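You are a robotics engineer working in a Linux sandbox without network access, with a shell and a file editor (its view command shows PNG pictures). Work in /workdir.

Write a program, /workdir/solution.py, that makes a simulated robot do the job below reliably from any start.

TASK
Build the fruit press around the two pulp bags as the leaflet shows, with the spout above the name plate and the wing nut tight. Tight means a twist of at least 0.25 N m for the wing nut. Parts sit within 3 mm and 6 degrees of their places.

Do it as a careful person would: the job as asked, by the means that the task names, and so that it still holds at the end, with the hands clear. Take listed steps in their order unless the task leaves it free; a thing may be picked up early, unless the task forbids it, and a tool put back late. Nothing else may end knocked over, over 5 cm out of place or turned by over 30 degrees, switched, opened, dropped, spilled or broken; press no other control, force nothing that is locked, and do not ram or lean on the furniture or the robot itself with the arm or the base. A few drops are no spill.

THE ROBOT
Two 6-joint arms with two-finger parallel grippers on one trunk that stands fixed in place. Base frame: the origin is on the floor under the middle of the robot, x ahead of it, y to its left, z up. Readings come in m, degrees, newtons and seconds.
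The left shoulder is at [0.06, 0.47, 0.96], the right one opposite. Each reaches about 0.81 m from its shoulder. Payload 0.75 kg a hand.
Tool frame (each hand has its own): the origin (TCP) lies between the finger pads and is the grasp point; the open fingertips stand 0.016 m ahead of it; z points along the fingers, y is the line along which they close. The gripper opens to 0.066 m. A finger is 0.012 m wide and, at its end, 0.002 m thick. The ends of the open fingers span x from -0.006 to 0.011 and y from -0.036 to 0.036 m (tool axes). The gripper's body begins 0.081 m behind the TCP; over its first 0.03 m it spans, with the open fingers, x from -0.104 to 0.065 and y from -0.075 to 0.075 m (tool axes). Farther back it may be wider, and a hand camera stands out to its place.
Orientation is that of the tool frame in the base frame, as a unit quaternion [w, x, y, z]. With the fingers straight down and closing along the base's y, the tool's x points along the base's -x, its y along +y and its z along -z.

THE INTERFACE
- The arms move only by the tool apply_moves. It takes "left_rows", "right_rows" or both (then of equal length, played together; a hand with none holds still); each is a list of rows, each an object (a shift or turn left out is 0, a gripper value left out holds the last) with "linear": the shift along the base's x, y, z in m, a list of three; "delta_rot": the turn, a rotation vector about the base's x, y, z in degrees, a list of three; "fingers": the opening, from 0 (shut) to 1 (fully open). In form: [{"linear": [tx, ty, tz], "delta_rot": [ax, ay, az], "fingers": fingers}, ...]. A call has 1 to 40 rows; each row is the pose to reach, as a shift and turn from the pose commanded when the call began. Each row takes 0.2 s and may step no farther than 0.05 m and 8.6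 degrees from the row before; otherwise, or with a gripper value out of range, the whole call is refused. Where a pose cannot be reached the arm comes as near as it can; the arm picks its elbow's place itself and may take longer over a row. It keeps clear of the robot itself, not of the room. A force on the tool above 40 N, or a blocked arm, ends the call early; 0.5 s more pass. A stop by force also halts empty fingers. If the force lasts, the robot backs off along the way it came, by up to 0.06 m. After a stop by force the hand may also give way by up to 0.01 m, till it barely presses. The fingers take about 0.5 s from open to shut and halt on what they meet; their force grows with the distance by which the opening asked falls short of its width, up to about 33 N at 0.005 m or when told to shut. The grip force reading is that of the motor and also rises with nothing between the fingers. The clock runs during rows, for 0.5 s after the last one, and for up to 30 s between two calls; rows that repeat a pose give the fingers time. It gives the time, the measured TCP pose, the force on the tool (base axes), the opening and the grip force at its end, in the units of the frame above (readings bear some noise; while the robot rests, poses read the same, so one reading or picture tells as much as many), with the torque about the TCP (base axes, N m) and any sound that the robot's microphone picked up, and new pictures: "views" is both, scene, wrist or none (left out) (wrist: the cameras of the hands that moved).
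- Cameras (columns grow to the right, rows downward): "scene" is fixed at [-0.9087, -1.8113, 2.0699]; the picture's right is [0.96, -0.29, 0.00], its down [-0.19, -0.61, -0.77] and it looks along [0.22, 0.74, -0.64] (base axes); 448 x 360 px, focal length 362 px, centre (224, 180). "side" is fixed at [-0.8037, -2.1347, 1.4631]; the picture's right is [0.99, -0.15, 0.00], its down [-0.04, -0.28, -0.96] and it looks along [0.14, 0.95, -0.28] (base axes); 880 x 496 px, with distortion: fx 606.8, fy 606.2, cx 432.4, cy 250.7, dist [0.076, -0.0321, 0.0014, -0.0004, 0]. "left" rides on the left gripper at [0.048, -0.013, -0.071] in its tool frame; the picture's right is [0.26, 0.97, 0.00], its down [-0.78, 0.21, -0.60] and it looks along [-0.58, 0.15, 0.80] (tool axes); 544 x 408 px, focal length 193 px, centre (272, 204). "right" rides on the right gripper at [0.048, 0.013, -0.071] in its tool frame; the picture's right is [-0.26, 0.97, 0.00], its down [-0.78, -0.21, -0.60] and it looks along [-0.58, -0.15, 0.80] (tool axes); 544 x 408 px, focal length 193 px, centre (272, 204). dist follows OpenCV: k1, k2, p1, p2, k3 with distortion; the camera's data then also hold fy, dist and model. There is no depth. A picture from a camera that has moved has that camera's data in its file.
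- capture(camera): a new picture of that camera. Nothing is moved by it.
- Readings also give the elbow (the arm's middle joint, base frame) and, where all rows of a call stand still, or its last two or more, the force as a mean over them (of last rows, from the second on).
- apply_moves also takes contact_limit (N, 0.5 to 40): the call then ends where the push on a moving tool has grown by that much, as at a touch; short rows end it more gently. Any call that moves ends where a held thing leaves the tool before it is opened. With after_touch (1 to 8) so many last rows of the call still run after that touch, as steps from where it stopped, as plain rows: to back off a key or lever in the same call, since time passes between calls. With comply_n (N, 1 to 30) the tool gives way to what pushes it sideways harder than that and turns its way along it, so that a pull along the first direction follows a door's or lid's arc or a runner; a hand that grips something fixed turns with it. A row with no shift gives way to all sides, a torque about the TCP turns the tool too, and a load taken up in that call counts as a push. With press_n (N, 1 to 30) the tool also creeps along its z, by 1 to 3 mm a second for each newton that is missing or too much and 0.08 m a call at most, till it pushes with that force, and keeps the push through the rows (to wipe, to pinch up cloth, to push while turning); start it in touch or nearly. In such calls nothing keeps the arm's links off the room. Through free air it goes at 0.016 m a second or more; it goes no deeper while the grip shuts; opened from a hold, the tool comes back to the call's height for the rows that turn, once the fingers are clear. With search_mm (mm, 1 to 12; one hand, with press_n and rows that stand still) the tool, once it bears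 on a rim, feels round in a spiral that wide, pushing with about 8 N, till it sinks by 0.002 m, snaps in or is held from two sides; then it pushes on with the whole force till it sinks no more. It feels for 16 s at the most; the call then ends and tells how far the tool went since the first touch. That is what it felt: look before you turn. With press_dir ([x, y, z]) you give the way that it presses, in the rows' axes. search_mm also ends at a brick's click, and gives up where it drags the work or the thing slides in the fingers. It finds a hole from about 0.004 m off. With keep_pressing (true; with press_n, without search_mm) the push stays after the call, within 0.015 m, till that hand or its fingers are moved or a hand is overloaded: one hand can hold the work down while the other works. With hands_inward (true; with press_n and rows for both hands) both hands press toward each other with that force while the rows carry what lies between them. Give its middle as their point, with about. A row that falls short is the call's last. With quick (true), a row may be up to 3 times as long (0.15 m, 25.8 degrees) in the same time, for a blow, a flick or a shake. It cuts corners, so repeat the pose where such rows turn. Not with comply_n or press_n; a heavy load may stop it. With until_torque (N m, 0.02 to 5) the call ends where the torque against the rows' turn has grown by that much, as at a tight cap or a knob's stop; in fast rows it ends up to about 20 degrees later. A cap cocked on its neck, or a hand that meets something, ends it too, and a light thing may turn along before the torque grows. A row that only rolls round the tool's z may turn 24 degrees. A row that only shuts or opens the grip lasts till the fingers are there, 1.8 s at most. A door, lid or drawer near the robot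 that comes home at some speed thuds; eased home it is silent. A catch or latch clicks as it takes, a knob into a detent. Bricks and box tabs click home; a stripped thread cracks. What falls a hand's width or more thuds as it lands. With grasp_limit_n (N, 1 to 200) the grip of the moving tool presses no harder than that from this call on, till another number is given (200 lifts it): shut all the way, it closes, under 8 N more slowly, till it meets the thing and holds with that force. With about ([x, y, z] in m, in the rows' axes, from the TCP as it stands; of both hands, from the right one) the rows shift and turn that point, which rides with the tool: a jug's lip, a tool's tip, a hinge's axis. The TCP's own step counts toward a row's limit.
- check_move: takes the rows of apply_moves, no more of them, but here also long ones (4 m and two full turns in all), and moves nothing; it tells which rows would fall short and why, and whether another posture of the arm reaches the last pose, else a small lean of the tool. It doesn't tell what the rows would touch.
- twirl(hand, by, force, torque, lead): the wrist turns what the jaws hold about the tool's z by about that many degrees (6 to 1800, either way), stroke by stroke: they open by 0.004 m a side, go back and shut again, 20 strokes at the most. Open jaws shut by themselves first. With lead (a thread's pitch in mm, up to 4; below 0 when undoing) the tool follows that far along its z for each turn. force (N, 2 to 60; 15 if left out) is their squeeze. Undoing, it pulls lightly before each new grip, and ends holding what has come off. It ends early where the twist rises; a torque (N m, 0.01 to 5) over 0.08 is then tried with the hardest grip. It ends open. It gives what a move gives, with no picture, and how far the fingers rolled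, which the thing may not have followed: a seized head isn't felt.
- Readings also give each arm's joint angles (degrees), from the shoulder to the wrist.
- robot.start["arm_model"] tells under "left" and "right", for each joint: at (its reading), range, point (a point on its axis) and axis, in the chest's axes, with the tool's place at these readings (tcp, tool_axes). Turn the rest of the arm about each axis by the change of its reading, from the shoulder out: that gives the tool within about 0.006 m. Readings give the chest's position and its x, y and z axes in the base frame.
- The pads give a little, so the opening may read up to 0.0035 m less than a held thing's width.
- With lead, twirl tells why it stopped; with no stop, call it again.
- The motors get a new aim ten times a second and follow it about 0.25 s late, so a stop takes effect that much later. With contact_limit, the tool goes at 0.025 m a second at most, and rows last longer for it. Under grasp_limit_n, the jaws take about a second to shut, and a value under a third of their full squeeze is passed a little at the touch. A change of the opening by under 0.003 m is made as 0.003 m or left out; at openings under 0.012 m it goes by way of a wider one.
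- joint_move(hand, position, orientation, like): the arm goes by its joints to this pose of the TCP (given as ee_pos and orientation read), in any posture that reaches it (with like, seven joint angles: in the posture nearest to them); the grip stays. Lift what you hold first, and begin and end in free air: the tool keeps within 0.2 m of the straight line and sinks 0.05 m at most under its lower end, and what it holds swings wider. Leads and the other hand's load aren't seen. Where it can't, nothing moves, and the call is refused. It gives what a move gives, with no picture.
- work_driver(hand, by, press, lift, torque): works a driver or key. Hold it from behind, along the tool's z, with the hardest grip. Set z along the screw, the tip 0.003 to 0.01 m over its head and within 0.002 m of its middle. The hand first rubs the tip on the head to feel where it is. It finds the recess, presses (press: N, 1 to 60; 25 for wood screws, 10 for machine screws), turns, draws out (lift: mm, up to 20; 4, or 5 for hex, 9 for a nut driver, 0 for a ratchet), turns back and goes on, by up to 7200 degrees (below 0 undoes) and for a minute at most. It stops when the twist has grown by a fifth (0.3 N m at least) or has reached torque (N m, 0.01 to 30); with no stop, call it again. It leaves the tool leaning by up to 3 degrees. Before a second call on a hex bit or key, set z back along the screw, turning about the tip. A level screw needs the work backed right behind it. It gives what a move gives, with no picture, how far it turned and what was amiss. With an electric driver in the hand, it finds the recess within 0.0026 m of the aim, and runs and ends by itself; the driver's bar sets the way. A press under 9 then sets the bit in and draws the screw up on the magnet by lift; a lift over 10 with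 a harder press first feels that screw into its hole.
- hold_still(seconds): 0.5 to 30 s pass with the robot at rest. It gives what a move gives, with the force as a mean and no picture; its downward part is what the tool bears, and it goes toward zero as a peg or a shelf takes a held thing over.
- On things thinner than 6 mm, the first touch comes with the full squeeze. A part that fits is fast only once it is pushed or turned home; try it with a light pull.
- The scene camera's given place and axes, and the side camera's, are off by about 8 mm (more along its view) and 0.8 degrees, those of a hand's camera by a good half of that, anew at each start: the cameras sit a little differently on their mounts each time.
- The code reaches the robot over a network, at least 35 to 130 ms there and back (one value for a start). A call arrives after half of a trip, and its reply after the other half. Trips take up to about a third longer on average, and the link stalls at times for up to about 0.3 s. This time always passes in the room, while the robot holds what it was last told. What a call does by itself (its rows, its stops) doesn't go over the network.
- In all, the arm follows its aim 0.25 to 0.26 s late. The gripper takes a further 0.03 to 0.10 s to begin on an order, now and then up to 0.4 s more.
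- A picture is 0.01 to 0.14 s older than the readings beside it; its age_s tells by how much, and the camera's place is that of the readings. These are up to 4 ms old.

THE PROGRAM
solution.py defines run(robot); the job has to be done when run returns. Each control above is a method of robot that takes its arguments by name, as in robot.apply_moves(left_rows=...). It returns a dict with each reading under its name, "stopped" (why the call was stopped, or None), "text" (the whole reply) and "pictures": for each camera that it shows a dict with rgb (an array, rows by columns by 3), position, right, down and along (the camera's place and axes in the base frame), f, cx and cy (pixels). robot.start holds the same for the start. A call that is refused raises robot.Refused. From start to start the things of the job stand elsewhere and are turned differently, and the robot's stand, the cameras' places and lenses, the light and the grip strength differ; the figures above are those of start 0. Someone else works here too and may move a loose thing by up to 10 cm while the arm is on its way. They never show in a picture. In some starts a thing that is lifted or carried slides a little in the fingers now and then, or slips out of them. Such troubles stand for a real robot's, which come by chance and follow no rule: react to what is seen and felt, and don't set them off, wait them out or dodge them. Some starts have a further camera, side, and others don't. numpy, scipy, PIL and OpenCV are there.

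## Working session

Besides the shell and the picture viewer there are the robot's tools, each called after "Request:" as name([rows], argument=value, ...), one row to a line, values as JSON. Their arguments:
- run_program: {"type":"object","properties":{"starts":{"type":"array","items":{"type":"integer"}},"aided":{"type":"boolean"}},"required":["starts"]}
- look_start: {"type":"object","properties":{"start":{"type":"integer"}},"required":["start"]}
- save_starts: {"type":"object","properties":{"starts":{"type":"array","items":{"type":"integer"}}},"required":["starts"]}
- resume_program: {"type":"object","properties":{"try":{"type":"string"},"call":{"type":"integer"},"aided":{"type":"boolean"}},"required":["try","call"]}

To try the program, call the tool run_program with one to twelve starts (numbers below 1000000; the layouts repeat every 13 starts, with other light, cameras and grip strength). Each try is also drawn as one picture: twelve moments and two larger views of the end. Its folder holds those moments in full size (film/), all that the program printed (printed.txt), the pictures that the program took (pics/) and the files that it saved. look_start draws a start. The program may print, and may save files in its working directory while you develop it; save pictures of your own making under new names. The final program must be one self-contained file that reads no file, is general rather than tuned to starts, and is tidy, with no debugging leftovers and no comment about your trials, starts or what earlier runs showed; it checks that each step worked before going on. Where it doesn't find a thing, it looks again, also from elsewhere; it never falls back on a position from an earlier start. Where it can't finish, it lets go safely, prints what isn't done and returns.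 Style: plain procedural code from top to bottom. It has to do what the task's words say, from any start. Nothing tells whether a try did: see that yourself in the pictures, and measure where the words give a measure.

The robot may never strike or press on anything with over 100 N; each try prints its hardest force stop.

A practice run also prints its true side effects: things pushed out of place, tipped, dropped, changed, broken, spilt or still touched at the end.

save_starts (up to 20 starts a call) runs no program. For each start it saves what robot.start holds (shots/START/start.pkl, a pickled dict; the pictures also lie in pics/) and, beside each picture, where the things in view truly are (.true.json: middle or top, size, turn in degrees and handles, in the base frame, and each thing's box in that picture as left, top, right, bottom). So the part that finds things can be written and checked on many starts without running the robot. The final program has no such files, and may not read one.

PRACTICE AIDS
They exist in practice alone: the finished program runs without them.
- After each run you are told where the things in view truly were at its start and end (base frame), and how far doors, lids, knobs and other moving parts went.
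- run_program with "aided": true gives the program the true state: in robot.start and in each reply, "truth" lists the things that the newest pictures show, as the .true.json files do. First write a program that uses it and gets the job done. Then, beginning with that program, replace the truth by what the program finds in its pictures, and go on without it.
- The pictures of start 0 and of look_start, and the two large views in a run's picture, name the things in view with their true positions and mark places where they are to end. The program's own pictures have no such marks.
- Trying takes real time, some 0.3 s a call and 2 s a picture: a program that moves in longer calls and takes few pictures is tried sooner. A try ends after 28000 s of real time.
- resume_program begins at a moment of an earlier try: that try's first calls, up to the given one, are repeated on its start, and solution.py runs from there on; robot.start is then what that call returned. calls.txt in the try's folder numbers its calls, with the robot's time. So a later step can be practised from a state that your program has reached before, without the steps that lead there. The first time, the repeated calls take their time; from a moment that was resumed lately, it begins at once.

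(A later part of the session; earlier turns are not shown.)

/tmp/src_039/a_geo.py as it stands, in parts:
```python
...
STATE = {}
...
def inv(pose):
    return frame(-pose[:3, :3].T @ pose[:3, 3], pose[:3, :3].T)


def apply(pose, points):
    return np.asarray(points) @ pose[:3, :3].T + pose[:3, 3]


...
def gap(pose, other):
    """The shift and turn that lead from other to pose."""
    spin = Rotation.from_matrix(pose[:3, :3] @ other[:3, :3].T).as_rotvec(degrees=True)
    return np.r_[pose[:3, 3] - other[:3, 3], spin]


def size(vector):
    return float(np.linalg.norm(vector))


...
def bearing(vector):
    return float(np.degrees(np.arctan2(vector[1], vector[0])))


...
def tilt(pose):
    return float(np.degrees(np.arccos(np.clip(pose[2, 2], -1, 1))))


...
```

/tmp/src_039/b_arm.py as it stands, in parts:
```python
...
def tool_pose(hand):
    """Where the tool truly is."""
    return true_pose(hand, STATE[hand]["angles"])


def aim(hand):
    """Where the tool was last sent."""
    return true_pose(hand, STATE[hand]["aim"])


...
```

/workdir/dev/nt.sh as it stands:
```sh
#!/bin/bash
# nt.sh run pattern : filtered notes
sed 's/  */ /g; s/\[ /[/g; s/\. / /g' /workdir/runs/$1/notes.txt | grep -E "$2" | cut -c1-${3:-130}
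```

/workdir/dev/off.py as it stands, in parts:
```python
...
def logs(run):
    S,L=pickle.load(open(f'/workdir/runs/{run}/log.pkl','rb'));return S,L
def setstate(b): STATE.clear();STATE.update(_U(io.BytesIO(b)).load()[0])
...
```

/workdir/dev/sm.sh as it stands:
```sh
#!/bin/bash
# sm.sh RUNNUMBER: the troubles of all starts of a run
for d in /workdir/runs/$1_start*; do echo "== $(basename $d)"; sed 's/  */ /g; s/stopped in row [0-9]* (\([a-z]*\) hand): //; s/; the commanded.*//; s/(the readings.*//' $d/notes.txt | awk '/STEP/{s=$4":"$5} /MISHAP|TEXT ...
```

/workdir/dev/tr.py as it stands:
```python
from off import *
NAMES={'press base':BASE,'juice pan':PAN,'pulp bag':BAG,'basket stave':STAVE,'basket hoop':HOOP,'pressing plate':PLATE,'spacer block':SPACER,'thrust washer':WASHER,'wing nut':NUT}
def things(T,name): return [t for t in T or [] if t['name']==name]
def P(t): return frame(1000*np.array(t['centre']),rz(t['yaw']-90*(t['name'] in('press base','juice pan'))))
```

Request:
run_program(starts=[65,66,67,68,69,70,71,72,73,74,76,77], aided=true)

```text
start 65: the program ran to its end; ended at 3472 s after 1244 calls; force stops 0; side effects: none; picture: runs/039_start65/film.png
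truly, at the start (base frame, m): press base middle [0.547, 0.023, 0.851], turned -88.0 degrees; juice pan middle [0.541, 0.205, 0.763], turned -86.0 degrees; pulp bag middle [0.634, 0.364, 0.781], turned -2.0 degrees; pulp bag middle [0.636, 0.424, 0.781], turned -2.0 degrees; basket stave middle [0.557, -0.141, 0.798], turned -71.0 degrees; basket stave middle [0.574, -0.19, 0.798], turned -71.0 degrees; basket stave middle [0.591, -0.239, 0.798], turned -71.0 degrees; basket stave middle [0.607, -0.288, 0.798], turned -71.0 degrees; basket stave middle [0.611, -0.123, 0.798], turned -71.0 degrees; basket stave middle [0.627, -0.172, 0.798], turned -71.0 degrees; basket stave middle [0.644, -0.221, 0.798], turned -71.0 degrees; basket stave middle [0.66, -0.271, 0.798], turned -71.0 degrees; basket hoop middle [0.46, 0.425, 0.758], turned -72.0 degrees; pressing plate middle [0.496, -0.42, 0.765], turned -75.0 degrees; spacer block middle [0.484, -0.102, 0.759], turned -88.0 degrees; spacer block middle [0.484, -0.171, 0.759], turned -106.0 degrees
truly, at the end (base frame, m): press base middle [0.334, -0.113, 0.851], turned -99.0 degrees; juice pan middle [0.322, -0.112, 0.795], turned -99.0 degrees; pulp bag middle [0.311, -0.11, 0.826], turned -99.0 degrees; pulp bag middle [0.357, -0.117, 0.826], turned -100.0 degrees; basket stave middle [0.305, -0.074, 0.829], turned -144.0 degrees; basket stave middle [0.382, -0.121, 0.829], turned 81.0 degrees; basket stave middle [0.341, -0.065, 0.829], turned 171.0 degrees; basket stave middle [0.373, -0.085, 0.829], turned 126.0 degrees; basket stave middle [0.294, -0.142, 0.829], turned -54.0 degrees; basket stave middle [0.326, -0.162, 0.829], turned -9.0 degrees; basket stave middle [0.285, -0.106, 0.829], turned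 -99.0 degrees; basket stave middle [0.362, -0.154, 0.829], turned 36.0 degrees; basket hoop middle [0.334, -0.113, 0.866], turned 142.0 degrees; pressing plate middle [0.333, -0.114, 0.868], turned -23.0 degrees; spacer block middle [0.334, -0.112, 0.892], turned -93.0 degrees; spacer block middle [0.333, -0.113, 0.91], turned -91.0 degrees
The press is built and the wing nut is tight.

start 66: the program ran to its end; ended at 2912 s after 1056 calls; force stops 0; side effects: none; picture: runs/039_start66/film.png
truly, at the start (base frame, m): press base middle [0.578, -0.07, 0.851], turned -91.0 degrees; juice pan middle [0.482, 0.125, 0.763], turned -85.0 degrees; pulp bag middle [0.646, 0.23, 0.781], turned -3.0 degrees; pulp bag middle [0.649, 0.29, 0.781], turned -3.0 degrees; basket stave middle [0.583, -0.232, 0.798], turned -91.0 degrees; basket stave middle [0.581, -0.284, 0.798], turned -91.0 degrees; basket stave middle [0.58, -0.336, 0.798], turned -91.0 degrees; basket stave middle [0.579, -0.388, 0.798], turned -91.0 degrees; basket stave middle [0.638, -0.233, 0.798], turned -91.0 degrees; basket stave middle [0.637, -0.285, 0.798], turned -91.0 degrees; basket stave middle [0.636, -0.337, 0.798], turned -91.0 degrees; basket stave middle [0.635, -0.389, 0.798], turned -91.0 degrees; basket hoop middle [0.499, 0.311, 0.758], turned -76.0 degrees; pressing plate middle [0.489, -0.489, 0.765], turned -83.0 degrees; spacer block middle [0.369, -0.181, 0.759], turned -90.0 degrees; spacer block middle [0.465, -0.229, 0.759], turned -84.0 degrees
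truly, at the end (base frame, m): press base middle [0.329, -0.119, 0.851], turned -104.0 degrees; juice pan middle [0.318, -0.116, 0.795], turned -104.0 degrees; pulp bag middle [0.35, -0.124, 0.826], turned -105.0 degrees; pulp bag middle [0.308, -0.114, 0.826], turned -103.0 degrees; basket stave middle [0.304, -0.077, 0.829], turned -148.0 degrees; basket stave middle [0.376, -0.131, 0.829], turned 76.0 degrees; basket stave middle [0.341, -0.071, 0.829], turned 167.0 degrees; basket stave middle [0.371, -0.093, 0.829], turned 122.0 degrees; basket stave middle [0.287, -0.143, 0.829], turned -60.0 degrees; basket stave middle [0.318, -0.165, 0.829], turned -14.0 degrees; basket stave middle [0.282, -0.106, 0.829], turned -104.0 degrees; basket stave middle [0.355, -0.16, 0.829], turned 31.0 degrees; basket hoop middle [0.33, -0.12, 0.866], turned 149.0 degrees; pressing plate middle [0.329, -0.118, 0.868], turned -36.0 degrees; spacer block middle [0.33, -0.118, 0.91], turned -100.0 degrees; spacer block middle [0.33, -0.118, 0.892], turned -63.0 degrees
The press is built and the wing nut is tight.

start 67: the program ran to its end; ended at 2866 s after 1040 calls; force stops 0; side effects: none; picture: runs/039_start67/film.png
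truly, at the start (base frame, m): press base middle [0.517, -0.158, 0.851], turned -88.0 degrees; juice pan middle [0.503, 0.026, 0.763], turned -85.0 degrees; pulp bag middle [0.661, 0.065, 0.781], turned 2.0 degrees; pulp bag middle [0.66, 0.125, 0.781], turned 2.0 degrees; basket stave middle [0.557, -0.305, 0.798], turned -72.0 degrees; basket stave middle [0.573, -0.354, 0.798], turned -72.0 degrees; basket stave middle [0.589, -0.404, 0.798], turned -72.0 degrees; basket stave middle [0.605, -0.454, 0.798], turned -72.0 degrees; basket stave middle [0.611, -0.288, 0.798], turned -72.0 degrees; basket stave middle [0.626, -0.337, 0.798], turned -72.0 degrees; basket stave middle [0.642, -0.387, 0.798], turned -72.0 degrees; basket stave middle [0.658, -0.437, 0.798], turned -72.0 degrees; basket hoop middle [0.412, 0.208, 0.758], turned -79.0 degrees; pressing plate middle [0.552, -0.591, 0.765], turned -64.0 degrees; spacer block middle [0.459, -0.336, 0.759], turned -87.0 degrees; spacer block middle [0.374, -0.297, 0.759], turned -59.0 degrees
truly, at the end (base frame, m): press base middle [0.317, -0.13, 0.851], turned -98.0 degrees; juice pan middle [0.306, -0.128, 0.795], turned -99.0 degrees; pulp bag middle [0.296, -0.127, 0.826], turned -99.0 degrees; pulp bag middle [0.34, -0.134, 0.826], turned -100.0 degrees; basket stave middle [0.357, -0.101, 0.829], turned 126.0 degrees; basket stave middle [0.325, -0.081, 0.829], turned 171.0 degrees; basket stave middle [0.366, -0.137, 0.829], turned 81.0 degrees; basket stave middle [0.289, -0.09, 0.829], turned -143.0 degrees; basket stave middle [0.346, -0.169, 0.829], turned 36.0 degrees; basket stave middle [0.269, -0.122, 0.829], turned -99.0 degrees; basket stave middle [0.31, -0.177, 0.829], turned -9.0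 degrees; basket stave middle [0.278, -0.158, 0.829], turned -54.0 degrees; basket hoop middle [0.317, -0.13, 0.866], turned -47.0 degrees; pressing plate middle [0.317, -0.129, 0.868], turned 4.0 degrees; spacer block middle [0.318, -0.13, 0.91], turned -51.0 degrees; spacer block middle [0.318, -0.129, 0.892], turned -20.0 degrees
The press is built and the wing nut is tight.

start 68: the program ran to its end; ended at 3091 s after 1076 calls; force stops 0; side effects: none; picture: runs/039_start68/film.png
truly, at the start (base frame, m): press base middle [0.561, -0.191, 0.851], turned -86.0 degrees; juice pan middle [0.506, 0.014, 0.763], turned -88.0 degrees; pulp bag middle [0.711, 0.178, 0.781], turned 14.0 degrees; pulp bag middle [0.696, 0.236, 0.781], turned 14.0 degrees; basket stave middle [0.564, -0.336, 0.798], turned -89.0 degrees; basket stave middle [0.565, -0.388, 0.798], turned -89.0 degrees; basket stave middle [0.566, -0.44, 0.798], turned -89.0 degrees; basket stave middle [0.567, -0.492, 0.798], turned -89.0 degrees; basket stave middle [0.62, -0.335, 0.798], turned -89.0 degrees; basket stave middle [0.621, -0.387, 0.798], turned -89.0 degrees; basket stave middle [0.622, -0.439, 0.798], turned -89.0 degrees; basket stave middle [0.623, -0.491, 0.798], turned -89.0 degrees; basket hoop middle [0.419, 0.235, 0.758], turned -88.0 degrees; pressing plate middle [0.537, -0.585, 0.765], turned -79.0 degrees; spacer block middle [0.402, -0.247, 0.759], turned -91.0 degrees; spacer block middle [0.49, -0.349, 0.759], turned -91.0 degrees
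truly, at the end (base frame, m): press base middle [0.327, -0.136, 0.851], turned -103.0 degrees; juice pan middle [0.315, -0.134, 0.795], turned -103.0 degrees; pulp bag middle [0.304, -0.131, 0.826], turned -104.0 degrees; pulp bag middle [0.349, -0.143, 0.826], turned -104.0 degrees; basket stave middle [0.351, -0.178, 0.829], turned 32.0 degrees; basket stave middle [0.301, -0.095, 0.829], turned -148.0 degrees; basket stave middle [0.368, -0.11, 0.829], turned 121.0 degrees; basket stave middle [0.338, -0.088, 0.829], turned 167.0 degrees; basket stave middle [0.374, -0.147, 0.829], turned 76.0 degrees; basket stave middle [0.285, -0.163, 0.829], turned -58.0 degrees; basket stave middle [0.278, -0.125, 0.829], turned -103.0 degrees; basket stave middle [0.314, -0.184, 0.829], turned -13.0 degrees; basket hoop middle [0.326, -0.136, 0.866], turned 151.0 degrees; pressing plate middle [0.327, -0.135, 0.868], turned -18.0 degrees; spacer block middle [0.327, -0.136, 0.892], turned -62.0 degrees; spacer block middle [0.327, -0.136, 0.91], turned -59.0 degrees
The press is built and the wing nut is tight.

start 69: the program ran to its end; ended at 1211 s after 411 calls; force stops 0; side effects: none; picture: runs/039_start69/film.png
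truly, at the start (base frame, m): press base middle [0.542, -0.063, 0.851], turned -80.0 degrees; juice pan middle [0.505, 0.146, 0.763], turned -90.0 degrees; pulp bag middle [0.65, 0.245, 0.781], turned 0.0 degrees; pulp bag middle [0.65, 0.305, 0.781], turned 0.0 degrees; basket stave middle [0.557, -0.22, 0.798], turned -87.0 degrees; basket stave middle [0.56, -0.272, 0.798], turned -87.0 degrees; basket stave middle [0.563, -0.324, 0.798], turned -87.0 degrees; basket stave middle [0.566, -0.376, 0.798], turned -87.0 degrees; basket stave middle [0.613, -0.217, 0.798], turned -87.0 degrees; basket stave middle [0.616, -0.269, 0.798], turned -87.0 degrees; basket stave middle [0.619, -0.321, 0.798], turned -87.0 degrees; basket stave middle [0.622, -0.373, 0.798], turned -87.0 degrees; basket hoop middle [0.515, 0.334, 0.758], turned -87.0 degrees; pressing plate middle [0.603, -0.534, 0.765], turned -56.0 degrees; spacer block middle [0.473, -0.211, 0.759], turned -102.0 degrees; spacer block middle [0.455, -0.322, 0.759], turned -70.0 degrees
truly, at the end (base frame, m): press base middle [0.345, -0.113, 0.851], turned -96.0 degrees; juice pan middle [0.333, -0.112, 0.795], turned -96.0 degrees; pulp bag middle [0.323, -0.11, 0.826], turned -96.0 degrees; pulp bag middle [0.368, -0.114, 0.826], turned -94.0 degrees; basket stave middle [0.557, -0.22, 0.798], turned -87.0 degrees; basket stave middle [0.56, -0.272, 0.798], turned -87.0 degrees; basket stave middle [0.563, -0.324, 0.798], turned -87.0 degrees; basket stave middle [0.264, -0.585, 0.792], turned 120.0 degrees; basket stave middle [0.613, -0.217, 0.798], turned -87.0 degrees; basket stave middle [0.616, -0.269, 0.798], turned -87.0 degrees; basket stave middle [0.619, -0.321, 0.798], turned -87.0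 degrees; basket stave middle [0.622, -0.373, 0.798], turned -87.0 degrees; basket hoop middle [0.515, 0.334, 0.758], turned -87.0 degrees; pressing plate middle [0.603, -0.534, 0.765], turned -56.0 degrees; spacer block middle [0.263, -0.436, 0.759], turned -132.0 degrees; spacer block middle [0.455, -0.322, 0.759], turned -70.0 degrees
Gave up, as a place is out of reach. Not done: stave, stave, stave, stave, stave, stave, stave, stave, check of the staves, hoop, pressing plate, spacer, spacer, washer, wing nut, tightening.

start 70: the program ran to its end; ended at 2794 s after 1020 calls; force stops 0; side effects: none; picture: runs/039_start70/film.png
truly, at the start (base frame, m): press base middle [0.523, -0.067, 0.851], turned -84.0 degrees; juice pan middle [0.545, 0.111, 0.763], turned -90.0 degrees; pulp bag middle [0.648, 0.262, 0.781], turned 6.0 degrees; pulp bag middle [0.642, 0.321, 0.781], turned 6.0 degrees; basket stave middle [0.591, -0.237, 0.798], turned -97.0 degrees; basket stave middle [0.585, -0.288, 0.798], turned -97.0 degrees; basket stave middle [0.578, -0.34, 0.798], turned -97.0 degrees; basket stave middle [0.572, -0.392, 0.798], turned -97.0 degrees; basket stave middle [0.647, -0.244, 0.798], turned -97.0 degrees; basket stave middle [0.64, -0.295, 0.798], turned -97.0 degrees; basket stave middle [0.634, -0.347, 0.798], turned -97.0 degrees; basket stave middle [0.628, -0.398, 0.798], turned -97.0 degrees; basket hoop middle [0.48, 0.294, 0.758], turned -67.0 degrees; pressing plate middle [0.532, -0.521, 0.765], turned -66.0 degrees; spacer block middle [0.384, -0.112, 0.759], turned -69.0 degrees; spacer block middle [0.38, -0.203, 0.759], turned -86.0 degrees
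truly, at the end (base frame, m): press base middle [0.332, -0.113, 0.851], turned -103.0 degrees; juice pan middle [0.321, -0.11, 0.795], turned -104.0 degrees; pulp bag middle [0.309, -0.105, 0.826], turned -106.0 degrees; pulp bag middle [0.353, -0.117, 0.826], turned -105.0 degrees; basket stave middle [0.357, -0.155, 0.829], turned 31.0 degrees; basket stave middle [0.379, -0.125, 0.829], turned 76.0 degrees; basket stave middle [0.345, -0.065, 0.829], turned 166.0 degrees; basket stave middle [0.374, -0.087, 0.829], turned 121.0 degrees; basket stave middle [0.29, -0.137, 0.829], turned -59.0 degrees; basket stave middle [0.32, -0.16, 0.829], turned -14.0 degrees; basket stave middle [0.284, -0.1, 0.829], turned -104.0 degrees; basket stave middle [0.307, -0.07, 0.829], turned -149.0 degrees; basket hoop middle [0.332, -0.112, 0.866], turned -37.0 degrees; pressing plate middle [0.332, -0.112, 0.868], turned 10.0 degrees; spacer block middle [0.332, -0.112, 0.91], turned -44.0 degrees; spacer block middle [0.332, -0.112, 0.892], turned -71.0 degrees
The press is built and the wing nut is tight.

start 71: the program ran to its end; ended at 3143 s after 1108 calls; force stops 0; side effects: none; picture: runs/039_start71/film.png
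truly, at the start (base frame, m): press base middle [0.561, -0.081, 0.851], turned -86.0 degrees; juice pan middle [0.504, 0.111, 0.763], turned -95.0 degrees; pulp bag middle [0.675, 0.288, 0.781], turned 24.0 degrees; pulp bag middle [0.65, 0.343, 0.781], turned 24.0 degrees; basket stave middle [0.572, -0.244, 0.798], turned -81.0 degrees; basket stave middle [0.58, -0.295, 0.798], turned -81.0 degrees; basket stave middle [0.588, -0.347, 0.798], turned -81.0 degrees; basket stave middle [0.596, -0.398, 0.798], turned -81.0 degrees; basket stave middle [0.627, -0.235, 0.798], turned -81.0 degrees; basket stave middle [0.635, -0.287, 0.798], turned -81.0 degrees; basket stave middle [0.643, -0.338, 0.798], turned -81.0 degrees; basket stave middle [0.651, -0.389, 0.798], turned -81.0 degrees; basket hoop middle [0.451, 0.297, 0.758], turned -125.0 degrees; pressing plate middle [0.533, -0.512, 0.765], turned -91.0 degrees; spacer block middle [0.383, -0.173, 0.759], turned -91.0 degrees; spacer block middle [0.454, -0.291, 0.759], turned -93.0 degrees
truly, at the end (base frame, m): press base middle [0.333, -0.12, 0.851], turned -105.0 degrees; juice pan middle [0.321, -0.116, 0.795], turned -106.0 degrees; pulp bag middle [0.309, -0.112, 0.826], turned -107.0 degrees; pulp bag middle [0.354, -0.126, 0.826], turned -107.0 degrees; basket stave middle [0.308, -0.077, 0.829], turned -151.0 degrees; basket stave middle [0.38, -0.133, 0.829], turned 74.0 degrees; basket stave middle [0.346, -0.073, 0.829], turned 165.0 degrees; basket stave middle [0.375, -0.096, 0.829], turned 119.0 degrees; basket stave middle [0.289, -0.143, 0.829], turned -62.0 degrees; basket stave middle [0.319, -0.166, 0.829], turned -16.0 degrees; basket stave middle [0.356, -0.163, 0.829],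 turned 28.0 degrees; basket hoop middle [0.333, -0.121, 0.866], turned -70.0 degrees; pressing plate middle [0.333, -0.119, 0.868], turned -32.0 degrees; spacer block middle [0.333, -0.119, 0.892], turned -82.0 degrees; spacer block middle [0.333, -0.119, 0.91], turned -64.0 degrees; thrust washer middle [0.333, -0.12, 0.923], turned -91.0 degrees
The press is built and the wing nut is tight.

start 72: the program ran to its end; ended at 2956 s after 1063 calls; force stops 0; side effects: none; picture: runs/039_start72/film.png
truly, at the start (base frame, m): press base middle [0.499, -0.091, 0.851], turned -88.0 degrees; juice pan middle [0.478, 0.117, 0.763], turned -113.0 degrees; pulp bag middle [0.654, 0.278, 0.781], turned 12.0 degrees; pulp bag middle [0.642, 0.336, 0.781], turned 12.0 degrees; basket stave middle [0.588, -0.23, 0.798], turned -79.0 degrees; basket stave middle [0.598, -0.281, 0.798], turned -79.0 degrees; basket stave middle [0.608, -0.332, 0.798], turned -79.0 degrees; basket stave middle [0.618, -0.383, 0.798], turned -79.0 degrees; basket stave middle [0.643, -0.219, 0.798], turned -79.0 degrees; basket stave middle [0.653, -0.27, 0.798], turned -79.0 degrees; basket stave middle [0.663, -0.321, 0.798], turned -79.0 degrees; basket stave middle [0.673, -0.372, 0.798], turned -79.0 degrees; basket hoop middle [0.48, 0.322, 0.758], turned -92.0 degrees; pressing plate middle [0.596, -0.482, 0.765], turned -87.0 degrees; spacer block middle [0.433, -0.218, 0.759], turned -83.0 degrees; spacer block middle [0.442, -0.331, 0.759], turned -101.0 degrees
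truly, at the end (base frame, m): press base middle [0.339, -0.116, 0.851], turned -104.0 degrees; juice pan middle [0.327, -0.112, 0.795], turned -105.0 degrees; pulp bag middle [0.318, -0.109, 0.826], turned -106.0 degrees; pulp bag middle [0.36, -0.12, 0.826], turned -107.0 degrees; basket stave middle [0.314, -0.073, 0.829], turned -150.0 degrees; basket stave middle [0.386, -0.128, 0.829], turned 75.0 degrees; basket stave middle [0.351, -0.068, 0.829], turned 165.0 degrees; basket stave middle [0.381, -0.091, 0.829], turned 119.0 degrees; basket stave middle [0.296, -0.139, 0.829], turned -60.0 degrees; basket stave middle [0.325, -0.162, 0.829], turned -15.0 degrees; basket stave middle [0.291, -0.102, 0.829], turned -105.0 degrees; basket stave middle [0.363, -0.158, 0.829], turned 29.0 degrees; basket hoop middle [0.338, -0.117, 0.866], turned 142.0 degrees; pressing plate middle [0.339, -0.115, 0.868], turned -42.0 degrees; spacer block middle [0.339, -0.115, 0.892], turned -98.0 degrees; spacer block middle [0.339, -0.115, 0.91], turned -69.0 degrees
The press is built and the wing nut is tight.

start 73: the program ran to its end; ended at 2596 s after 909 calls; force stops 0; side effects: none; picture: runs/039_start73/film.png
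truly, at the start (base frame, m): press base middle [0.498, -0.068, 0.851], turned -72.0 degrees; juice pan middle [0.528, 0.125, 0.763], turned -90.0 degrees; pulp bag middle [0.639, 0.257, 0.781], turned 1.0 degrees; pulp bag middle [0.638, 0.317, 0.781], turned 1.0 degrees; basket stave middle [0.575, -0.22, 0.798], turned -85.0 degrees; basket stave middle [0.579, -0.272, 0.798], turned -85.0 degrees; basket stave middle [0.584, -0.324, 0.798], turned -85.0 degrees; basket stave middle [0.588, -0.376, 0.798], turned -85.0 degrees; basket stave middle [0.631, -0.216, 0.798], turned -85.0 degrees; basket stave middle [0.635, -0.267, 0.798], turned -85.0 degrees; basket stave middle [0.639, -0.319, 0.798], turned -85.0 degrees; basket stave middle [0.644, -0.371, 0.798], turned -85.0 degrees; basket hoop middle [0.489, 0.331, 0.758], turned -55.0 degrees; pressing plate middle [0.526, -0.523, 0.765], turned -87.0 degrees; spacer block middle [0.455, -0.228, 0.759], turned -83.0 degrees; spacer block middle [0.488, -0.319, 0.759], turned -84.0 degrees
truly, at the end (base frame, m): press base middle [0.336, -0.12, 0.851], turned -96.0 degrees; juice pan middle [0.325, -0.119, 0.795], turned -96.0 degrees; pulp bag middle [0.314, -0.118, 0.826], turned -98.0 degrees; pulp bag middle [0.358, -0.123, 0.826], turned -98.0 degrees; basket stave middle [0.305, -0.083, 0.829], turned -141.0 degrees; basket stave middle [0.385, -0.126, 0.829], turned 84.0 degrees; basket stave middle [0.342, -0.072, 0.829], turned 174.0 degrees; basket stave middle [0.375, -0.091, 0.829], turned 130.0 degrees; basket stave middle [0.298, -0.151, 0.829], turned -51.0 degrees; basket stave middle [0.331, -0.169, 0.829], turned -7.0 degrees; basket stave middle [0.287, -0.116, 0.829], turned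 -96.0 degrees; basket stave middle [0.367, -0.159, 0.829], turned 38.0 degrees; basket hoop middle [0.337, -0.121, 0.866], turned 176.0 degrees; pressing plate middle [0.336, -0.121, 0.868], turned -19.0 degrees; spacer block middle [0.337, -0.121, 0.892], turned -75.0 degrees; spacer block middle [0.337, -0.12, 0.91], turned -47.0 degrees
The press is built and the wing nut is tight.

start 74: the program ran to its end; ended at 2811 s after 994 calls; force stops 0; side effects: none; picture: runs/039_start74/film.png
truly, at the start (base frame, m): press base middle [0.554, -0.056, 0.851], turned -85.0 degrees; juice pan middle [0.477, 0.144, 0.763], turned -93.0 degrees; pulp bag middle [0.637, 0.293, 0.781], turned -5.0 degrees; pulp bag middle [0.642, 0.353, 0.781], turned -5.0 degrees; basket stave middle [0.567, -0.237, 0.798], turned -70.0 degrees; basket stave middle [0.585, -0.285, 0.798], turned -70.0 degrees; basket stave middle [0.603, -0.334, 0.798], turned -70.0 degrees; basket stave middle [0.621, -0.383, 0.798], turned -70.0 degrees; basket stave middle [0.619, -0.217, 0.798], turned -70.0 degrees; basket stave middle [0.637, -0.266, 0.798], turned -70.0 degrees; basket stave middle [0.656, -0.314, 0.798], turned -70.0 degrees; basket stave middle [0.674, -0.363, 0.798], turned -70.0 degrees; basket hoop middle [0.461, 0.318, 0.758], turned -108.0 degrees; pressing plate middle [0.683, -0.487, 0.765], turned -108.0 degrees; spacer block middle [0.486, -0.192, 0.759], turned -118.0 degrees; spacer block middle [0.39, -0.223, 0.759], turned -56.0 degrees
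truly, at the end (base frame, m): press base middle [0.32, -0.118, 0.851], turned -102.0 degrees; juice pan middle [0.308, -0.116, 0.795], turned -102.0 degrees; pulp bag middle [0.297, -0.112, 0.826], turned -102.0 degrees; pulp bag middle [0.341, -0.122, 0.826], turned -104.0 degrees; basket stave middle [0.33, -0.071, 0.829], turned 168.0 degrees; basket stave middle [0.36, -0.092, 0.829], turned 123.0 degrees; basket stave middle [0.367, -0.128, 0.829], turned 78.0 degrees; basket stave middle [0.293, -0.077, 0.829], turned -147.0 degrees; basket stave middle [0.271, -0.109, 0.829], turned -102.0 degrees; basket stave middle [0.346, -0.16, 0.829], turned 33.0 degrees; basket stave middle [0.31, -0.166, 0.829], turned -12.0 degrees; basket stave middle [0.278, -0.145, 0.829], turned -57.0 degrees; basket hoop middle [0.32, -0.119, 0.866], turned -60.0 degrees; pressing plate middle [0.321, -0.118, 0.868], turned -59.0 degrees; spacer block middle [0.32, -0.117, 0.91], turned -170.0 degrees; spacer block middle [0.321, -0.117, 0.892], turned -37.0 degrees
The press is built and the wing nut is tight.

start 76: the program ran to its end; ended at 3165 s after 1151 calls; force stops 0; side effects: none; picture: runs/039_start76/film.png
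truly, at the start (base frame, m): press base middle [0.577, -0.181, 0.851], turned -78.0 degrees; juice pan middle [0.541, 0.009, 0.763], turned -92.0 degrees; pulp bag middle [0.665, 0.178, 0.781], turned 12.0 degrees; pulp bag middle [0.653, 0.237, 0.781], turned 12.0 degrees; basket stave middle [0.573, -0.328, 0.798], turned -85.0 degrees; basket stave middle [0.577, -0.38, 0.798], turned -85.0 degrees; basket stave middle [0.582, -0.432, 0.798], turned -85.0 degrees; basket stave middle [0.586, -0.484, 0.798], turned -85.0 degrees; basket stave middle [0.629, -0.323, 0.798], turned -85.0 degrees; basket stave middle [0.633, -0.375, 0.798], turned -85.0 degrees; basket stave middle [0.638, -0.427, 0.798], turned -85.0 degrees; basket stave middle [0.642, -0.479, 0.798], turned -85.0 degrees; basket hoop middle [0.375, 0.186, 0.758], turned -73.0 degrees; pressing plate middle [0.494, -0.623, 0.765], turned -121.0 degrees; spacer block middle [0.501, -0.325, 0.759], turned -92.0 degrees; spacer block middle [0.49, -0.455, 0.759], turned -109.0 degrees
truly, at the end (base frame, m): press base middle [0.33, -0.134, 0.851], turned -98.0 degrees; juice pan middle [0.319, -0.132, 0.795], turned -99.0 degrees; pulp bag middle [0.352, -0.137, 0.826], turned -99.0 degrees; pulp bag middle [0.307, -0.131, 0.826], turned -100.0 degrees; basket stave middle [0.281, -0.126, 0.829], turned -99.0 degrees; basket stave middle [0.337, -0.086, 0.829], turned 172.0 degrees; basket stave middle [0.37, -0.105, 0.829], turned 126.0 degrees; basket stave middle [0.301, -0.095, 0.829], turned -143.0 degrees; basket stave middle [0.378, -0.141, 0.829], turned 81.0 degrees; basket stave middle [0.291, -0.163, 0.829], turned -54.0 degrees; basket stave middle [0.323, -0.182, 0.829], turned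 -9.0 degrees; basket stave middle [0.359, -0.174, 0.829], turned 36.0 degrees; basket hoop middle [0.33, -0.134, 0.866], turned -175.0 degrees; pressing plate middle [0.33, -0.134, 0.868], turned -56.0 degrees; spacer block middle [0.33, -0.133, 0.892], turned -56.0 degrees; spacer block middle [0.33, -0.134, 0.91], turned -56.0 degrees
The press is built and the wing nut is tight.

start 77: the program ran to its end; ended at 4268 s after 1487 calls; force stops 0; side effects: none; picture: runs/039_start77/film.png
truly, at the start (base frame, m): press base middle [0.486, -0.086, 0.851], turned -98.0 degrees; juice pan middle [0.475, 0.121, 0.763], turned -89.0 degrees; pulp bag middle [0.637, 0.3, 0.781], turned -7.0 degrees; pulp bag middle [0.645, 0.36, 0.781], turned -7.0 degrees; basket stave middle [0.578, -0.234, 0.798], turned -88.0 degrees; basket stave middle [0.58, -0.286, 0.798], turned -88.0 degrees; basket stave middle [0.581, -0.338, 0.798], turned -88.0 degrees; basket stave middle [0.583, -0.39, 0.798], turned -88.0 degrees; basket stave middle [0.634, -0.232, 0.798], turned -88.0 degrees; basket stave middle [0.636, -0.284, 0.798], turned -88.0 degrees; basket stave middle [0.637, -0.336, 0.798], turned -88.0 degrees; basket stave middle [0.639, -0.388, 0.798], turned -88.0 degrees; basket hoop middle [0.466, 0.297, 0.758], turned -110.0 degrees; pressing plate middle [0.552, -0.491, 0.765], turned -106.0 degrees; spacer block middle [0.472, -0.232, 0.759], turned -113.0 degrees; spacer block middle [0.507, -0.349, 0.759], turned -86.0 degrees
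truly, at the end (base frame, m): press base middle [0.356, -0.112, 0.851], turned -105.0 degrees; juice pan middle [0.345, -0.109, 0.795], turned -106.0 degrees; pulp bag middle [0.377, -0.119, 0.826], turned -106.0 degrees; pulp bag middle [0.334, -0.108, 0.826], turned -105.0 degrees; basket stave middle [0.332, -0.069, 0.829], turned -151.0 degrees; basket stave middle [0.403, -0.125, 0.829], turned 74.0 degrees; basket stave middle [0.37, -0.065, 0.829], turned 164.0 degrees; basket stave middle [0.398, -0.088, 0.829], turned 120.0 degrees; basket stave middle [0.313, -0.136, 0.829], turned -60.0 degrees; basket stave middle [0.343, -0.16, 0.829], turned -15.0 degrees; basket stave middle [0.313, -0.099, 0.83], turned -106.0 degrees; basket stave middle [0.38, -0.155, 0.829], turned 29.0 degrees; basket hoop middle [0.355, -0.112, 0.866], turned -64.0 degrees; pressing plate middle [0.274, -0.519, 0.765], turned -115.0 degrees; spacer block middle [0.275, -0.377, 0.759], turned -108.0 degrees; spacer block middle [0.507, -0.349, 0.759], turned -86.0 degrees
Gave up, as the pressing plate does not go down. Not done: pressing plate, spacer, spacer, washer, wing nut, tightening.
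```

```bash
cd /workdir/dev; bash sm.sh 039 | cut -c1-420; for s in 69 77; do bash nt.sh 039_start$s "BASE|GRIP" 70 | tr '\n' ';'; echo; done
```

```text
== 039_start65
1:base [207 v38] MISHAP the held thing left the tool
2:pan [287 v48] MISHAP the pan has slid in the fingers
3:pulp [393 v62] MISHAP the pulp bag does not sit at its place
== 039_start66
2:pan [184 v37] MISHAP the pan is not where it was
== 039_start67
== 039_start68
== 039_start69
5:stave [316 v56] MISHAP a place is out of reach
5:stave [319 v56] MISHAP a place is out of reach
5:stave [354 v60] MISHAP a place is out of reach
5:stave [357 v60] MISHAP a place is out of reach
5:stave [392 v64] MISHAP a place is out of reach
5:stave [395 v64] MISHAP a place is out of reach
== 039_start70
== 039_start71
== 039_start72
18:washer [854 v158] MISHAP the held thing left the tool
== 039_start73
== 039_start74
4:pulp [291 v53] MISHAP the pulp bag does not sit at its place
== 039_start76
3:pulp [298 v52] MISHAP the fingers missed the pulp bag
19:wing [938 v173] MISHAP the held thing left the tool
== 039_start77
3:pulp [213 v45] MISHAP the pulp bag does not sit at its place
14:hoop [791 v155] MISHAP the held thing left the tool
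15:pressing [1003 v184] MISHAP the pressing plate has slid in the fingers
15:pressing [1194 v210] MISHAP the pressing plate does not go down
15:pressing [1273 v219] MISHAP the pressing plate has slid in the fingers
15:pressing [1277 v219] TEXT heard: thud
15:pressing [1277 v219] MISHAP the held thing left the tool
15:pressing [1287 v222] MISHAP the pressing plate does not sit at its place
15:pressing [1473 v247] MISHAP the pressing plate does not go down
[87 v27] GRIP s255 3;[108 v29] BASE [183.9 41.9 0 0 0 20 ];[108 v29] GRIP s255 3;[128 v31] BASE [142.5 30.2 0 0 0 17.5];[128 v31] GRIP k270 7;[152 v33] BASE [21 0.3 0 0 0 6.2];
[90 v27] GRIP k270 7;[113 v29] BASE [20.4 4 0 0 0 -2.5];
```

```bash
cd /workdir/dev && bash nt.sh 039_start69 "room|MISH|miss|down|STEP" 90 | tail -26; echo; bash nt.sh 039_start77 "SITS|MISH|LEANS|STEP" 100 | tail -32 | grep -v "STEP [5-9]"
```

```text
[218 v43] miss [-1.2 -0.1 -1.7 -0.7 0.2 -0.2]
[222 v44] miss [0 0.9 0.2 -0 0 0.1]
[225 v44] down 9 [-0.7 -0.4 4.3 -0.7 -0.3 0.4]
[228 v44] down 0 [-0.2 -1.1 3.4 -0.7 -0 -0.1]
[231 v45] STEP 3 pulp bag 657.80
[244 v47] room 5.39
[255 v48] miss [-1.3 -1 2 -0.2 -0.1 -0 ]
[260 v49] miss [-0.2 0.5 -1.6 -0.2 0.2 0.7]
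[263 v49] down 0.50 [1.1 -0.4 1.4 -0.5 -0.5 -0 ]
[266 v50] STEP 4 pulp bag 761.20
[280 v52] room 5.88
[291 v53] miss [0.4 -0.4 0.2 0 -0.1 -0.5]
[293 v53] down 0.50 [0.3 0.1 -0.3 0 0.2 0.4]
[296 v54] STEP 5 stave 852.70
[311 v56] room -3.32
[316 v56] MISHAP a place is out of reach
[318 v56] room -3.32
[319 v56] MISHAP a place is out of reach
[348 v60] room -3.85
[354 v60] MISHAP a place is out of reach
[356 v60] room -3.85
[357 v60] MISHAP a place is out of reach
[386 v64] room -3.82
[392 v64] MISHAP a place is out of reach
[394 v64] room -3.82
[395 v64] MISHAP a place is out of reach

[260 v53] STEP 4 pulp bag 754.30
[304 v60] SITS pulp bag 2.16 [0.4 -1.6 0.1 0 0 0.5]
[355 v70] SITS stave 1.49 [0.5 -0.1 0.4 -0.7 0.1 0.4]
[460 v90] SITS stave 1.40 [0.8 0.6 0.1 -0.7 -0.2 -0.4]
[532 v104] SITS stave 1.34 [-0.4 0.7 -0.4 -0.5 -0.8 -0 ]
[584 v114] SITS stave 1.30 [0 0.3 0.2 -0.7 -0.6 -0.3]
[630 v123] SITS stave 1.45 [-0.3 -0 -0.9 -0.7 -0.4 0.3]
[630 v123] STEP 10 stave 1771.30
[676 v133] SITS stave 1.23 [0.2 -0.4 0.9 0.4 0.4 0.5]
[676 v133] STEP 11 stave 1894.60
[720 v142] SITS stave 1.43 [0 -0.2 -1.2 -0.8 0 0.1]
[720 v142] STEP 12 stave 2008.30
[776 v153] SITS stave 1.53 [-0 0.2 -1.3 -0 1.3 -0.3]
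[776 v153] STEP 13 check of the staves 2159.10
[779 v154] LEANS [0.1 0.2 0.1 0.4 0.7 1.2 1.1 1.1]
[779 v154] STEP 14 hoop 2168.30
[791 v155] MISHAP stopped in row 11 (left hand): the held thing left the tool; the commanded pose is
[859 v167] SITS hoop 2.07 [0.3 -1.3 -0.4 0.2 0.2 0 ]
[859 v167] STEP 15 pressing plate 2391.90
[1003 v184] MISHAP the pressing plate has slid in the fingers
[1194 v210] MISHAP the pressing plate does not go down
[1273 v219] MISHAP the pressing plate has slid in the fingers
[1277 v219] MISHAP stopped in row 9 (right hand): the held thing left the tool; the commanded pose i
[1285 v221] SITS pressing plate 0.57 [-7.1 1.9 -4.1 -5.6 -8.6 -0 ]
[1287 v222] SITS pressing plate 0.42 [-3.5 4.8 0.2 -1.5 -1 0 ]
[1287 v222] MISHAP the pressing plate does not sit at its place
[1473 v247] MISHAP the pressing plate does not go down
```

```bash
cd /workdir/dev && cat > r19.py <<'E'
"""r19.py run a b: changes of the true radius, height and tilt of the staves in the press, with the load"""
from tr import *
np.set_printoptions(precision=0)
run=sys.argv[1];S,L=logs(run);last=None
for n in range(int(sys.argv[2]),int(sys.argv[3])+1):
    r=L[n];B=things(r.get('truth'),'press base')
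    if not B: continue
    b=P(B[0]);b[2,3]=750;o={}
    for t in things(r['truth'],'basket stave'):
        p=apply(inv(b),P(t)[:3,3])
        if size(p[:2])<70: o[round(bearing(p)/45)%8]=f"{size(p[:2]):.0f}/{t['tilt']}"
    x=''
    for nm in ('basket hoop','pressing plate'):
        for t in things(r['truth'],nm):
            p=apply(inv(b),P(t)[:3,3])
            if size(p[:2])<30: x+=f" {nm[-5:]}{p}t{t['tilt']}".replace('  ',' ').replace('  ',' ').replace('. ',' ').replace('[ ','[')
    w=[w for w in r['who'] if w not in('send','_look0','move','_move0','shake')]
    s=' '.join(o.get(k,'-') for k in range(8))
    if s!=last or len(sys.argv)>4: print(n,w[-1][:6],s,x);last=s
E
python r19.py 039_start77 776 1003 | cut -c1-130 | head -40; bash nt.sh 039_start77 "miss|down|room" 70 | awk -F'[[ ]' '$2>859 && $2<1004' | tr '\n' ';'
```

```text
776 look 50/0 49/0 50/0 49/0 50/0 48/0 49/0 49/0 
826 settle 45/6 49/0 50/0 49/0 50/0 48/0 46/4 48/1  hoop[-3 3 134.]t5
828 settle 45/6 49/0 50/0 49/0 50/0 48/0 46/4 49/0  hoop[-1 -0 141.]t1
836 sink 45/7 49/0 50/0 49/0 50/0 48/0 46/4 49/0  hoop[-1 1 122.]t1
837 settle 45/7 49/0 50/0 49/0 49/0 48/0 49/1 49/0  hoop[1 1 123.]t1
838 settle 44/7 49/0 50/0 49/0 50/0 48/0 49/0 49/0  hoop[-0 2 128.]t1
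839 settle 44/7 49/1 49/1 49/0 50/0 48/0 49/0 49/0  hoop[0 -2 121.]t1
840 settle 44/7 49/0 49/0 49/0 50/0 48/0 49/0 49/0  hoop[1 -1 120.]t1
842 settle 44/7 49/0 50/0 49/0 50/0 48/0 49/0 49/0  hoop[-2 0 127.]t1
847 settle 44/7 49/0 48/2 48/2 49/1 48/0 49/0 49/0  hoop[3 -2 119.]t1
848 settle 44/7 49/0 50/0 49/0 50/0 48/0 49/0 49/0  hoop[-0 2 129.]t1
849 settle 44/7 49/0 50/0 49/0 49/0 48/0 49/0 49/0  hoop[1 0 123.]t1
850 settle 44/7 49/0 50/0 49/0 50/0 48/0 49/0 49/0  hoop[1 0 125.]t1
852 settle 44/7 49/0 49/1 48/1 49/1 48/0 49/0 49/0  hoop[2 -1 123.]t1
853 settle 44/7 49/0 50/0 49/0 50/0 48/0 49/0 49/0  hoop[1 1 127.]t1
854 settle 44/7 49/0 50/0 49/0 49/0 48/0 49/0 49/0  hoop[1 0 124.]t1
894 sink 46/6 49/0 50/0 49/0 49/0 48/0 49/0 49/0  hoop[0 0 116.]t0 plate[0 -1 134.]t4
898 settle 45/7 49/0 50/0 49/0 49/0 48/0 49/0 49/0  hoop[0 0 116.]t0 plate[1 1 229.]t4
934 sink 46/6 50/0 51/0 50/0 49/0 48/0 48/0 48/0  hoop[-0 1 116.]t0 plate[-1 -0 136.]t1
936 settle 44/7 50/0 51/0 50/0 49/0 48/0 48/0 48/0  hoop[-0 1 116.]t0 plate[-2 -1 223.]t1
944 sink 45/7 50/0 51/0 50/0 49/0 48/0 48/0 48/0  hoop[-0 1 116.]t0 plate[-1 -0 136.]t0
947 sink 46/6 50/0 51/0 50/0 49/0 48/0 48/0 48/0  hoop[-0 1 116.]t0 plate[-1 -0 136.]t1
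948 settle 45/7 50/0 51/0 50/0 49/0 48/0 48/0 48/0  hoop[-0 1 116.]t0 plate[-1 3 221.]t1
963 sink 46/6 50/0 51/0 50/0 49/0 48/0 48/0 48/0  hoop[-0 1 116.]t0 plate[0 -0 133.]t5
966 settle 44/7 50/0 51/0 50/0 49/0 48/0 48/0 48/0  hoop[1 1 116.]t0 plate[0 -1 227.]t4
977 sink 45/7 50/0 51/0 50/0 49/0 48/0 48/0 48/0  hoop[1 1 116.]t0 plate[0 -0 136.]t1
979 sink 45/7 50/0 50/0 50/0 49/0 48/0 49/0 48/0  hoop[1 1 116.]t0 plate[0 -1 135.]t2
995 sink 44/8 50/0 50/0 50/0 49/0 48/0 49/0 48/0  hoop[1 1 116.]t0 plate[-1 1 136.]t1
996 sink 45/7 50/0 50/0 50/0 49/0 48/0 49/0 48/0  hoop[1 1 116.]t0 plate[-1 -0 135.]t1
[875 v169] room 8.26;[885 v170] miss [3.6 -3.5 0.1 0.6 -0.2 1.7];[891 v171] miss [0.3 -0.1 0.3 0 0.2 0.1];[893 v171] down 92.00 [-0.5 -0.9 -0.7 -0.2 -0 -0.2];[897 v171] down 0 [0.4 1.4 10.6 1.3 -0.6 -0.2];[902 v172] miss [-0.6 -0.1 -4.3 1.1 -1.5 0.2];[908 v173] miss [0.8 -0.1 -0.5 0.2 -0.8 -0.3];[910 v173] down 92.00 [0.6 -0.1 0.2 -0 0 -0.2];[914 v173] down 0 [1.9 1.6 17.5 1.7 -0.9 -0.5];[920 v174] miss [-0.2 1.2 -0.4 0.6 -0.7 -0.1];[925 v175] miss [1.4 -0.1 -0.9 -0.3 -0.1 0.3];[928 v176] miss [-0 0.5 -0.4 0.3 -0.2 -0.1];[931 v176] down 92.00 [-0.7 1.5 -0.8 0.4 -0 0.1];[935 v176] down 0 [0.1 2.8 18.9 1.9 -0.6 -0.6];[940 v177] miss [0.9 -0.1 0.2 0.5 -0.5 -0 ];[943 v177] down 92.00 [-0.2 -0.4 1.1 0.1 0.1 0.1];[947 v177] down 0 [0.3 0.6 19.1 1.3 -0.6 -0.7];[953 v178] miss [-1.1 -1.4 3.7 -1.2 2.3 0.2];[959 v179] miss [-0.5 -0.9 -0.3 0.1 0.4 -0 ];[961 v179] down 92.00 [-0.7 0.9 0.1 0.1 -0 -0.1];[965 v179] down 0 [1.2 3.8 13.2 1.8 -0.9 -0.4];[970 v180] miss [0.6 1.5 -2 1.5 -1.8 0.1];[973 v181] miss [0.5 0.1 0.1 0.6 -0.8 0 ];[976 v181] down 92.00 [-0.3 -1.2 1.9 -0.1 0 -0.2];[980 v181] down 0 [1.4 0.1 17.6 1.3 -0.6 -0.8];[986 v182] miss [-0.8 -1.1 -3.2 0.6 -0.3 -0.3];[991 v183] miss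 [0.6 0.1 0 0.1 0 0.1];[994 v183] down 92.00 [-1.3 1.2 -1.4 0.5 -0 0.1];[998 v183] down 0 [0.7 3.3 18.1 2.2 -1 -0.3];
```

```bash
cd /workdir/dev && cat > r20.py <<'E'
"""r20.py run a b: tool against its aim after each call"""
from tr import *
np.set_printoptions(precision=1)
run=sys.argv[1];S,L=logs(run)
for n in range(int(sys.argv[2]),int(sys.argv[3])+1):
    r=L[n];h=r['hand'];setstate(S[n]);w=[w for w in r['who'] if w not in('send','_look0','_move0')]
    ld=STATE[h]['load'];x=''
    if ld: Y=tool_pose(h)@ld[1];x=f"{Y[:3,3]-STATE['press'][:3,3]} t{tilt(Y):.0f}"
    print(n,'/'.join(a[:6] for a in w[-2:]),gap(tool_pose(h),aim(h)),x)
E
python r20.py 039_start77 819 856 | sed 's/  */ /g'; bash nt.sh 039_start77 "miss|down|room|hoop" 90 | awk -F'[[ ]' '$2>815 && $2<859' | grep -v sight_loose
```

```text
819 travel/move [-1.1 3.9 2.8 0.4 -0.2 -0.3] [ 20.5 97.3 251.3] t8
820 travel/move [-0.5 -0. -5.1 0.7 0. -0.1] [ -0.6 0.4 249.4] t1
821 travel/move [-1. 0.3 2.4 0.3 0.1 0.2] [ -0.9 0.3 139.7] t0
822 settle/move [-1.4 0.4 0.2 -0. -0.1 -0.2] [ -1.5 0.5 131.6] t0
823 settle/shake [ 0.9 2.6 -0.3 0.4 0.2 0.2] [ 1. 2.6 131.1] t0
824 settle/shake [-0.6 -1.1 -1.7 0. -0. -0.2] [ -0.8 -0.9 129.8] t0
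825 settle/shake [-0.2 -1.1 0.7 -0.1 -0.1 0.2] [ 0.1 -1.3 132.2] t0
826 settle/shake [-0.2 -0.2 0.2 0.2 0.1 -0.3] [ -0.4 0. 131.6] t0
827 look/look [-0.1 -0.3 0.4 0.2 0.1 -0.3] [ 3.3 -3.8 125.6] t5
828 settle/move [ 1.2 0.5 1.4 -0. -0.2 0.2] [ 1.5 0.3 132.8] t0
829 settle/shake [ 0.4 0.1 2.9 -0.1 0.1 -0. ] [ 0.3 0. 134.5] t0
830 settle/shake [-0.6 -1. -3.2 -0. -0.1 -0.2] [ -0.7 -0.9 128.3] t0
831 settle/shake [-0. 0.2 -3.6 0.1 0. 0. ] [ -0.1 0.3 127.9] t0
832 settle/shake [ 0.4 0.9 -0.3 0.3 0.1 0.2] [ 0.5 1. 131.1] t0
833 look/look [ 0.4 0.8 -0.1 0.3 0.1 0.2] [ 1. 0.6 130.9] t0
834 sink/move [-1.2 -0.8 2.1 -0.4 -0.3 -0.2] [ -1.2 -0.9 117.7] t0
835 sink/shake [-0.5 -1.1 1.3 -0.4 -0.4 -0.2] [ -0.4 -1.2 116.9] t1
836 sink/shake [ 0.7 -1.6 -1.1 -0.1 -0.1 -0. ] [ 1.2 -0.6 113.2] t0
837 settle/shake [-0.9 -1. -1.5 -0.2 -0. -0.1] [ -0.9 -1.1 114.2] t0
838 settle/shake [ 0.3 -1.4 3.2 -0.4 -0.1 0. ] [ 0.4 -1.6 119. ] t0
839 settle/shake [ 0.8 1.9 -2.3 0.6 0.1 0.1] [ 0.8 2.2 112.9] t1
840 settle/shake [-0.3 1.3 -4.4 0.1 0. -0.4] [ -0.6 1.6 111. ] t0
841 look/look [-0.3 1.3 -4.2 0.1 0. -0.4] [ -0.9 1.6 111.5] t0
842 settle/shake [ 1.4 0.1 3.5 -0.3 -0.2 0.4] [ 1.8 -0.2 119. ] t0
843 settle/shake [-0.6 -1.5 3.9 -0.2 -0.1 -0.4] [ -0.9 -1.4 119.6] t0
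844 settle/shake [-0.5 -1.3 2.7 -0.1 0.2 -0. ] [ -0.6 -1.4 118.3] t0
845 settle/shake [-0.4 -0.1 -2.1 -0. 0.2 -0.3] [ -0.7 0.1 113.5] t0
846 look/look [-0.4 0. -2.3 -0. 0.2 -0.3] [ 0.4 -0.6 112.6] t0
847 settle/shake [-0.4 2.8 -5.4 0.5 0.3 -0. ] [ -0.6 3.1 109.8] t1
848 settle/shake [ 1.2 -1.7 3.9 -0.1 -0.3 0. ] [ 1.4 -1.8 119.3] t0
849 settle/shake [-0.4 -0.4 -1.3 0. -0. 0.1] [ -0.3 -0.4 114.2] t0
850 settle/shake [ 0.4 -0.9 0.6 0. -0.1 -0.2] [ 0.3 -0.8 116. ] t0
851 look/look [ 0.4 -0.9 0.7 0. -0.1 -0.2] [ 0.3 -1.1 115.9] t0
852 settle/shake [-0.7 1.2 -1.6 0.1 0.1 0. ] [ -0.8 1.2 113.9] t0
853 settle/shake [-0.1 -1.8 2. -0.3 0.2 0. ] [ -0.2 -1.9 117.8] t0
854 settle/shake [-0.4 0.1 -0.9 -0. -0.2 0. ] [ -0.2 0. 114.5] t0
855 settle/shake [ 0.2 -0.7 2.4 -0.1 -0.2 0.2] [ 0.4 -0.9 117.8] t0
856 look/look [ 0.3 -0.7 2.4 -0.1 -0.3 0.2] 
[817 v160] sight_load hoop 0.68 0.70 [0.2 2.4 -0 0.4 0.5 -0.6]
[817 v160] sight_load hoop 0.68 0.70 [0.3 2.4 0.1 0.5 0.4 -0 ]
[817 v160] room 1.23
[827 v161] sight_load hoop 0.47 0.55 [2.1 -1.6 -4.4 -1.2 -3.6 0.6]
[827 v161] sight_load hoop 0.61 0.71 [3.3 -2.7 -5.5 -2.6 -4.4 0.1]
[827 v161] miss [-3.3 3.8 5.9 2.4 4.3 0.3]
[833 v162] sight_load hoop 0.64 0.73 [0.3 -0.2 -0.1 -0 -0.3 0.1]
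[833 v162] sight_load hoop 0.61 0.70 [0.3 -0.2 -0.1 -0.1 -0.4 0 ]
[833 v162] miss [-1 -0.6 0.6 -0.3 0.2 -0.6]
[836 v162] down 8 [1.2 -0.6 -2.3 -0.1 -0.1 -0 ]
[841 v163] sight_load hoop 0.64 0.75 [0.2 -0.2 -0.1 -0.1 -0.1 0.1]
[841 v163] sight_load hoop 0.64 0.75 [0.2 -0.2 -0.1 -0.1 -0.2 0 ]
[841 v163] miss [0.9 -1.6 4 -0 0.1 0.5]
[846 v164] sight_load hoop 0.63 0.72 [0.1 -0 -0 -0 -0.1 0 ]
[846 v164] sight_load hoop 0.63 0.73 [0.1 -0.1 -0.1 -0 -0.1 0 ]
[846 v164] miss [-0.4 0.6 2.9 0 -0.1 0 ]
[851 v165] sight_load hoop 0.64 0.74 [0.1 -0 -0 -0 -0.1 0 ]
[851 v165] sight_load hoop 0.64 0.74 [0.1 -0.1 -0 -0 -0.1 0 ]
[851 v165] miss [-0.3 1.1 -0.4 0 0.2 0 ]
[856 v166] sight_load hoop 0.66 0.76 [0.1 -0.1 -0.1 -0.1 -0.2 0 ]
[856 v166] sight_load hoop 0.66 0.76 [0.1 -0.1 -0.1 -0.1 -0.2 0 ]
[856 v166] miss [-0.7 1.1 -2.5 0.2 0.5 -0.2]
```

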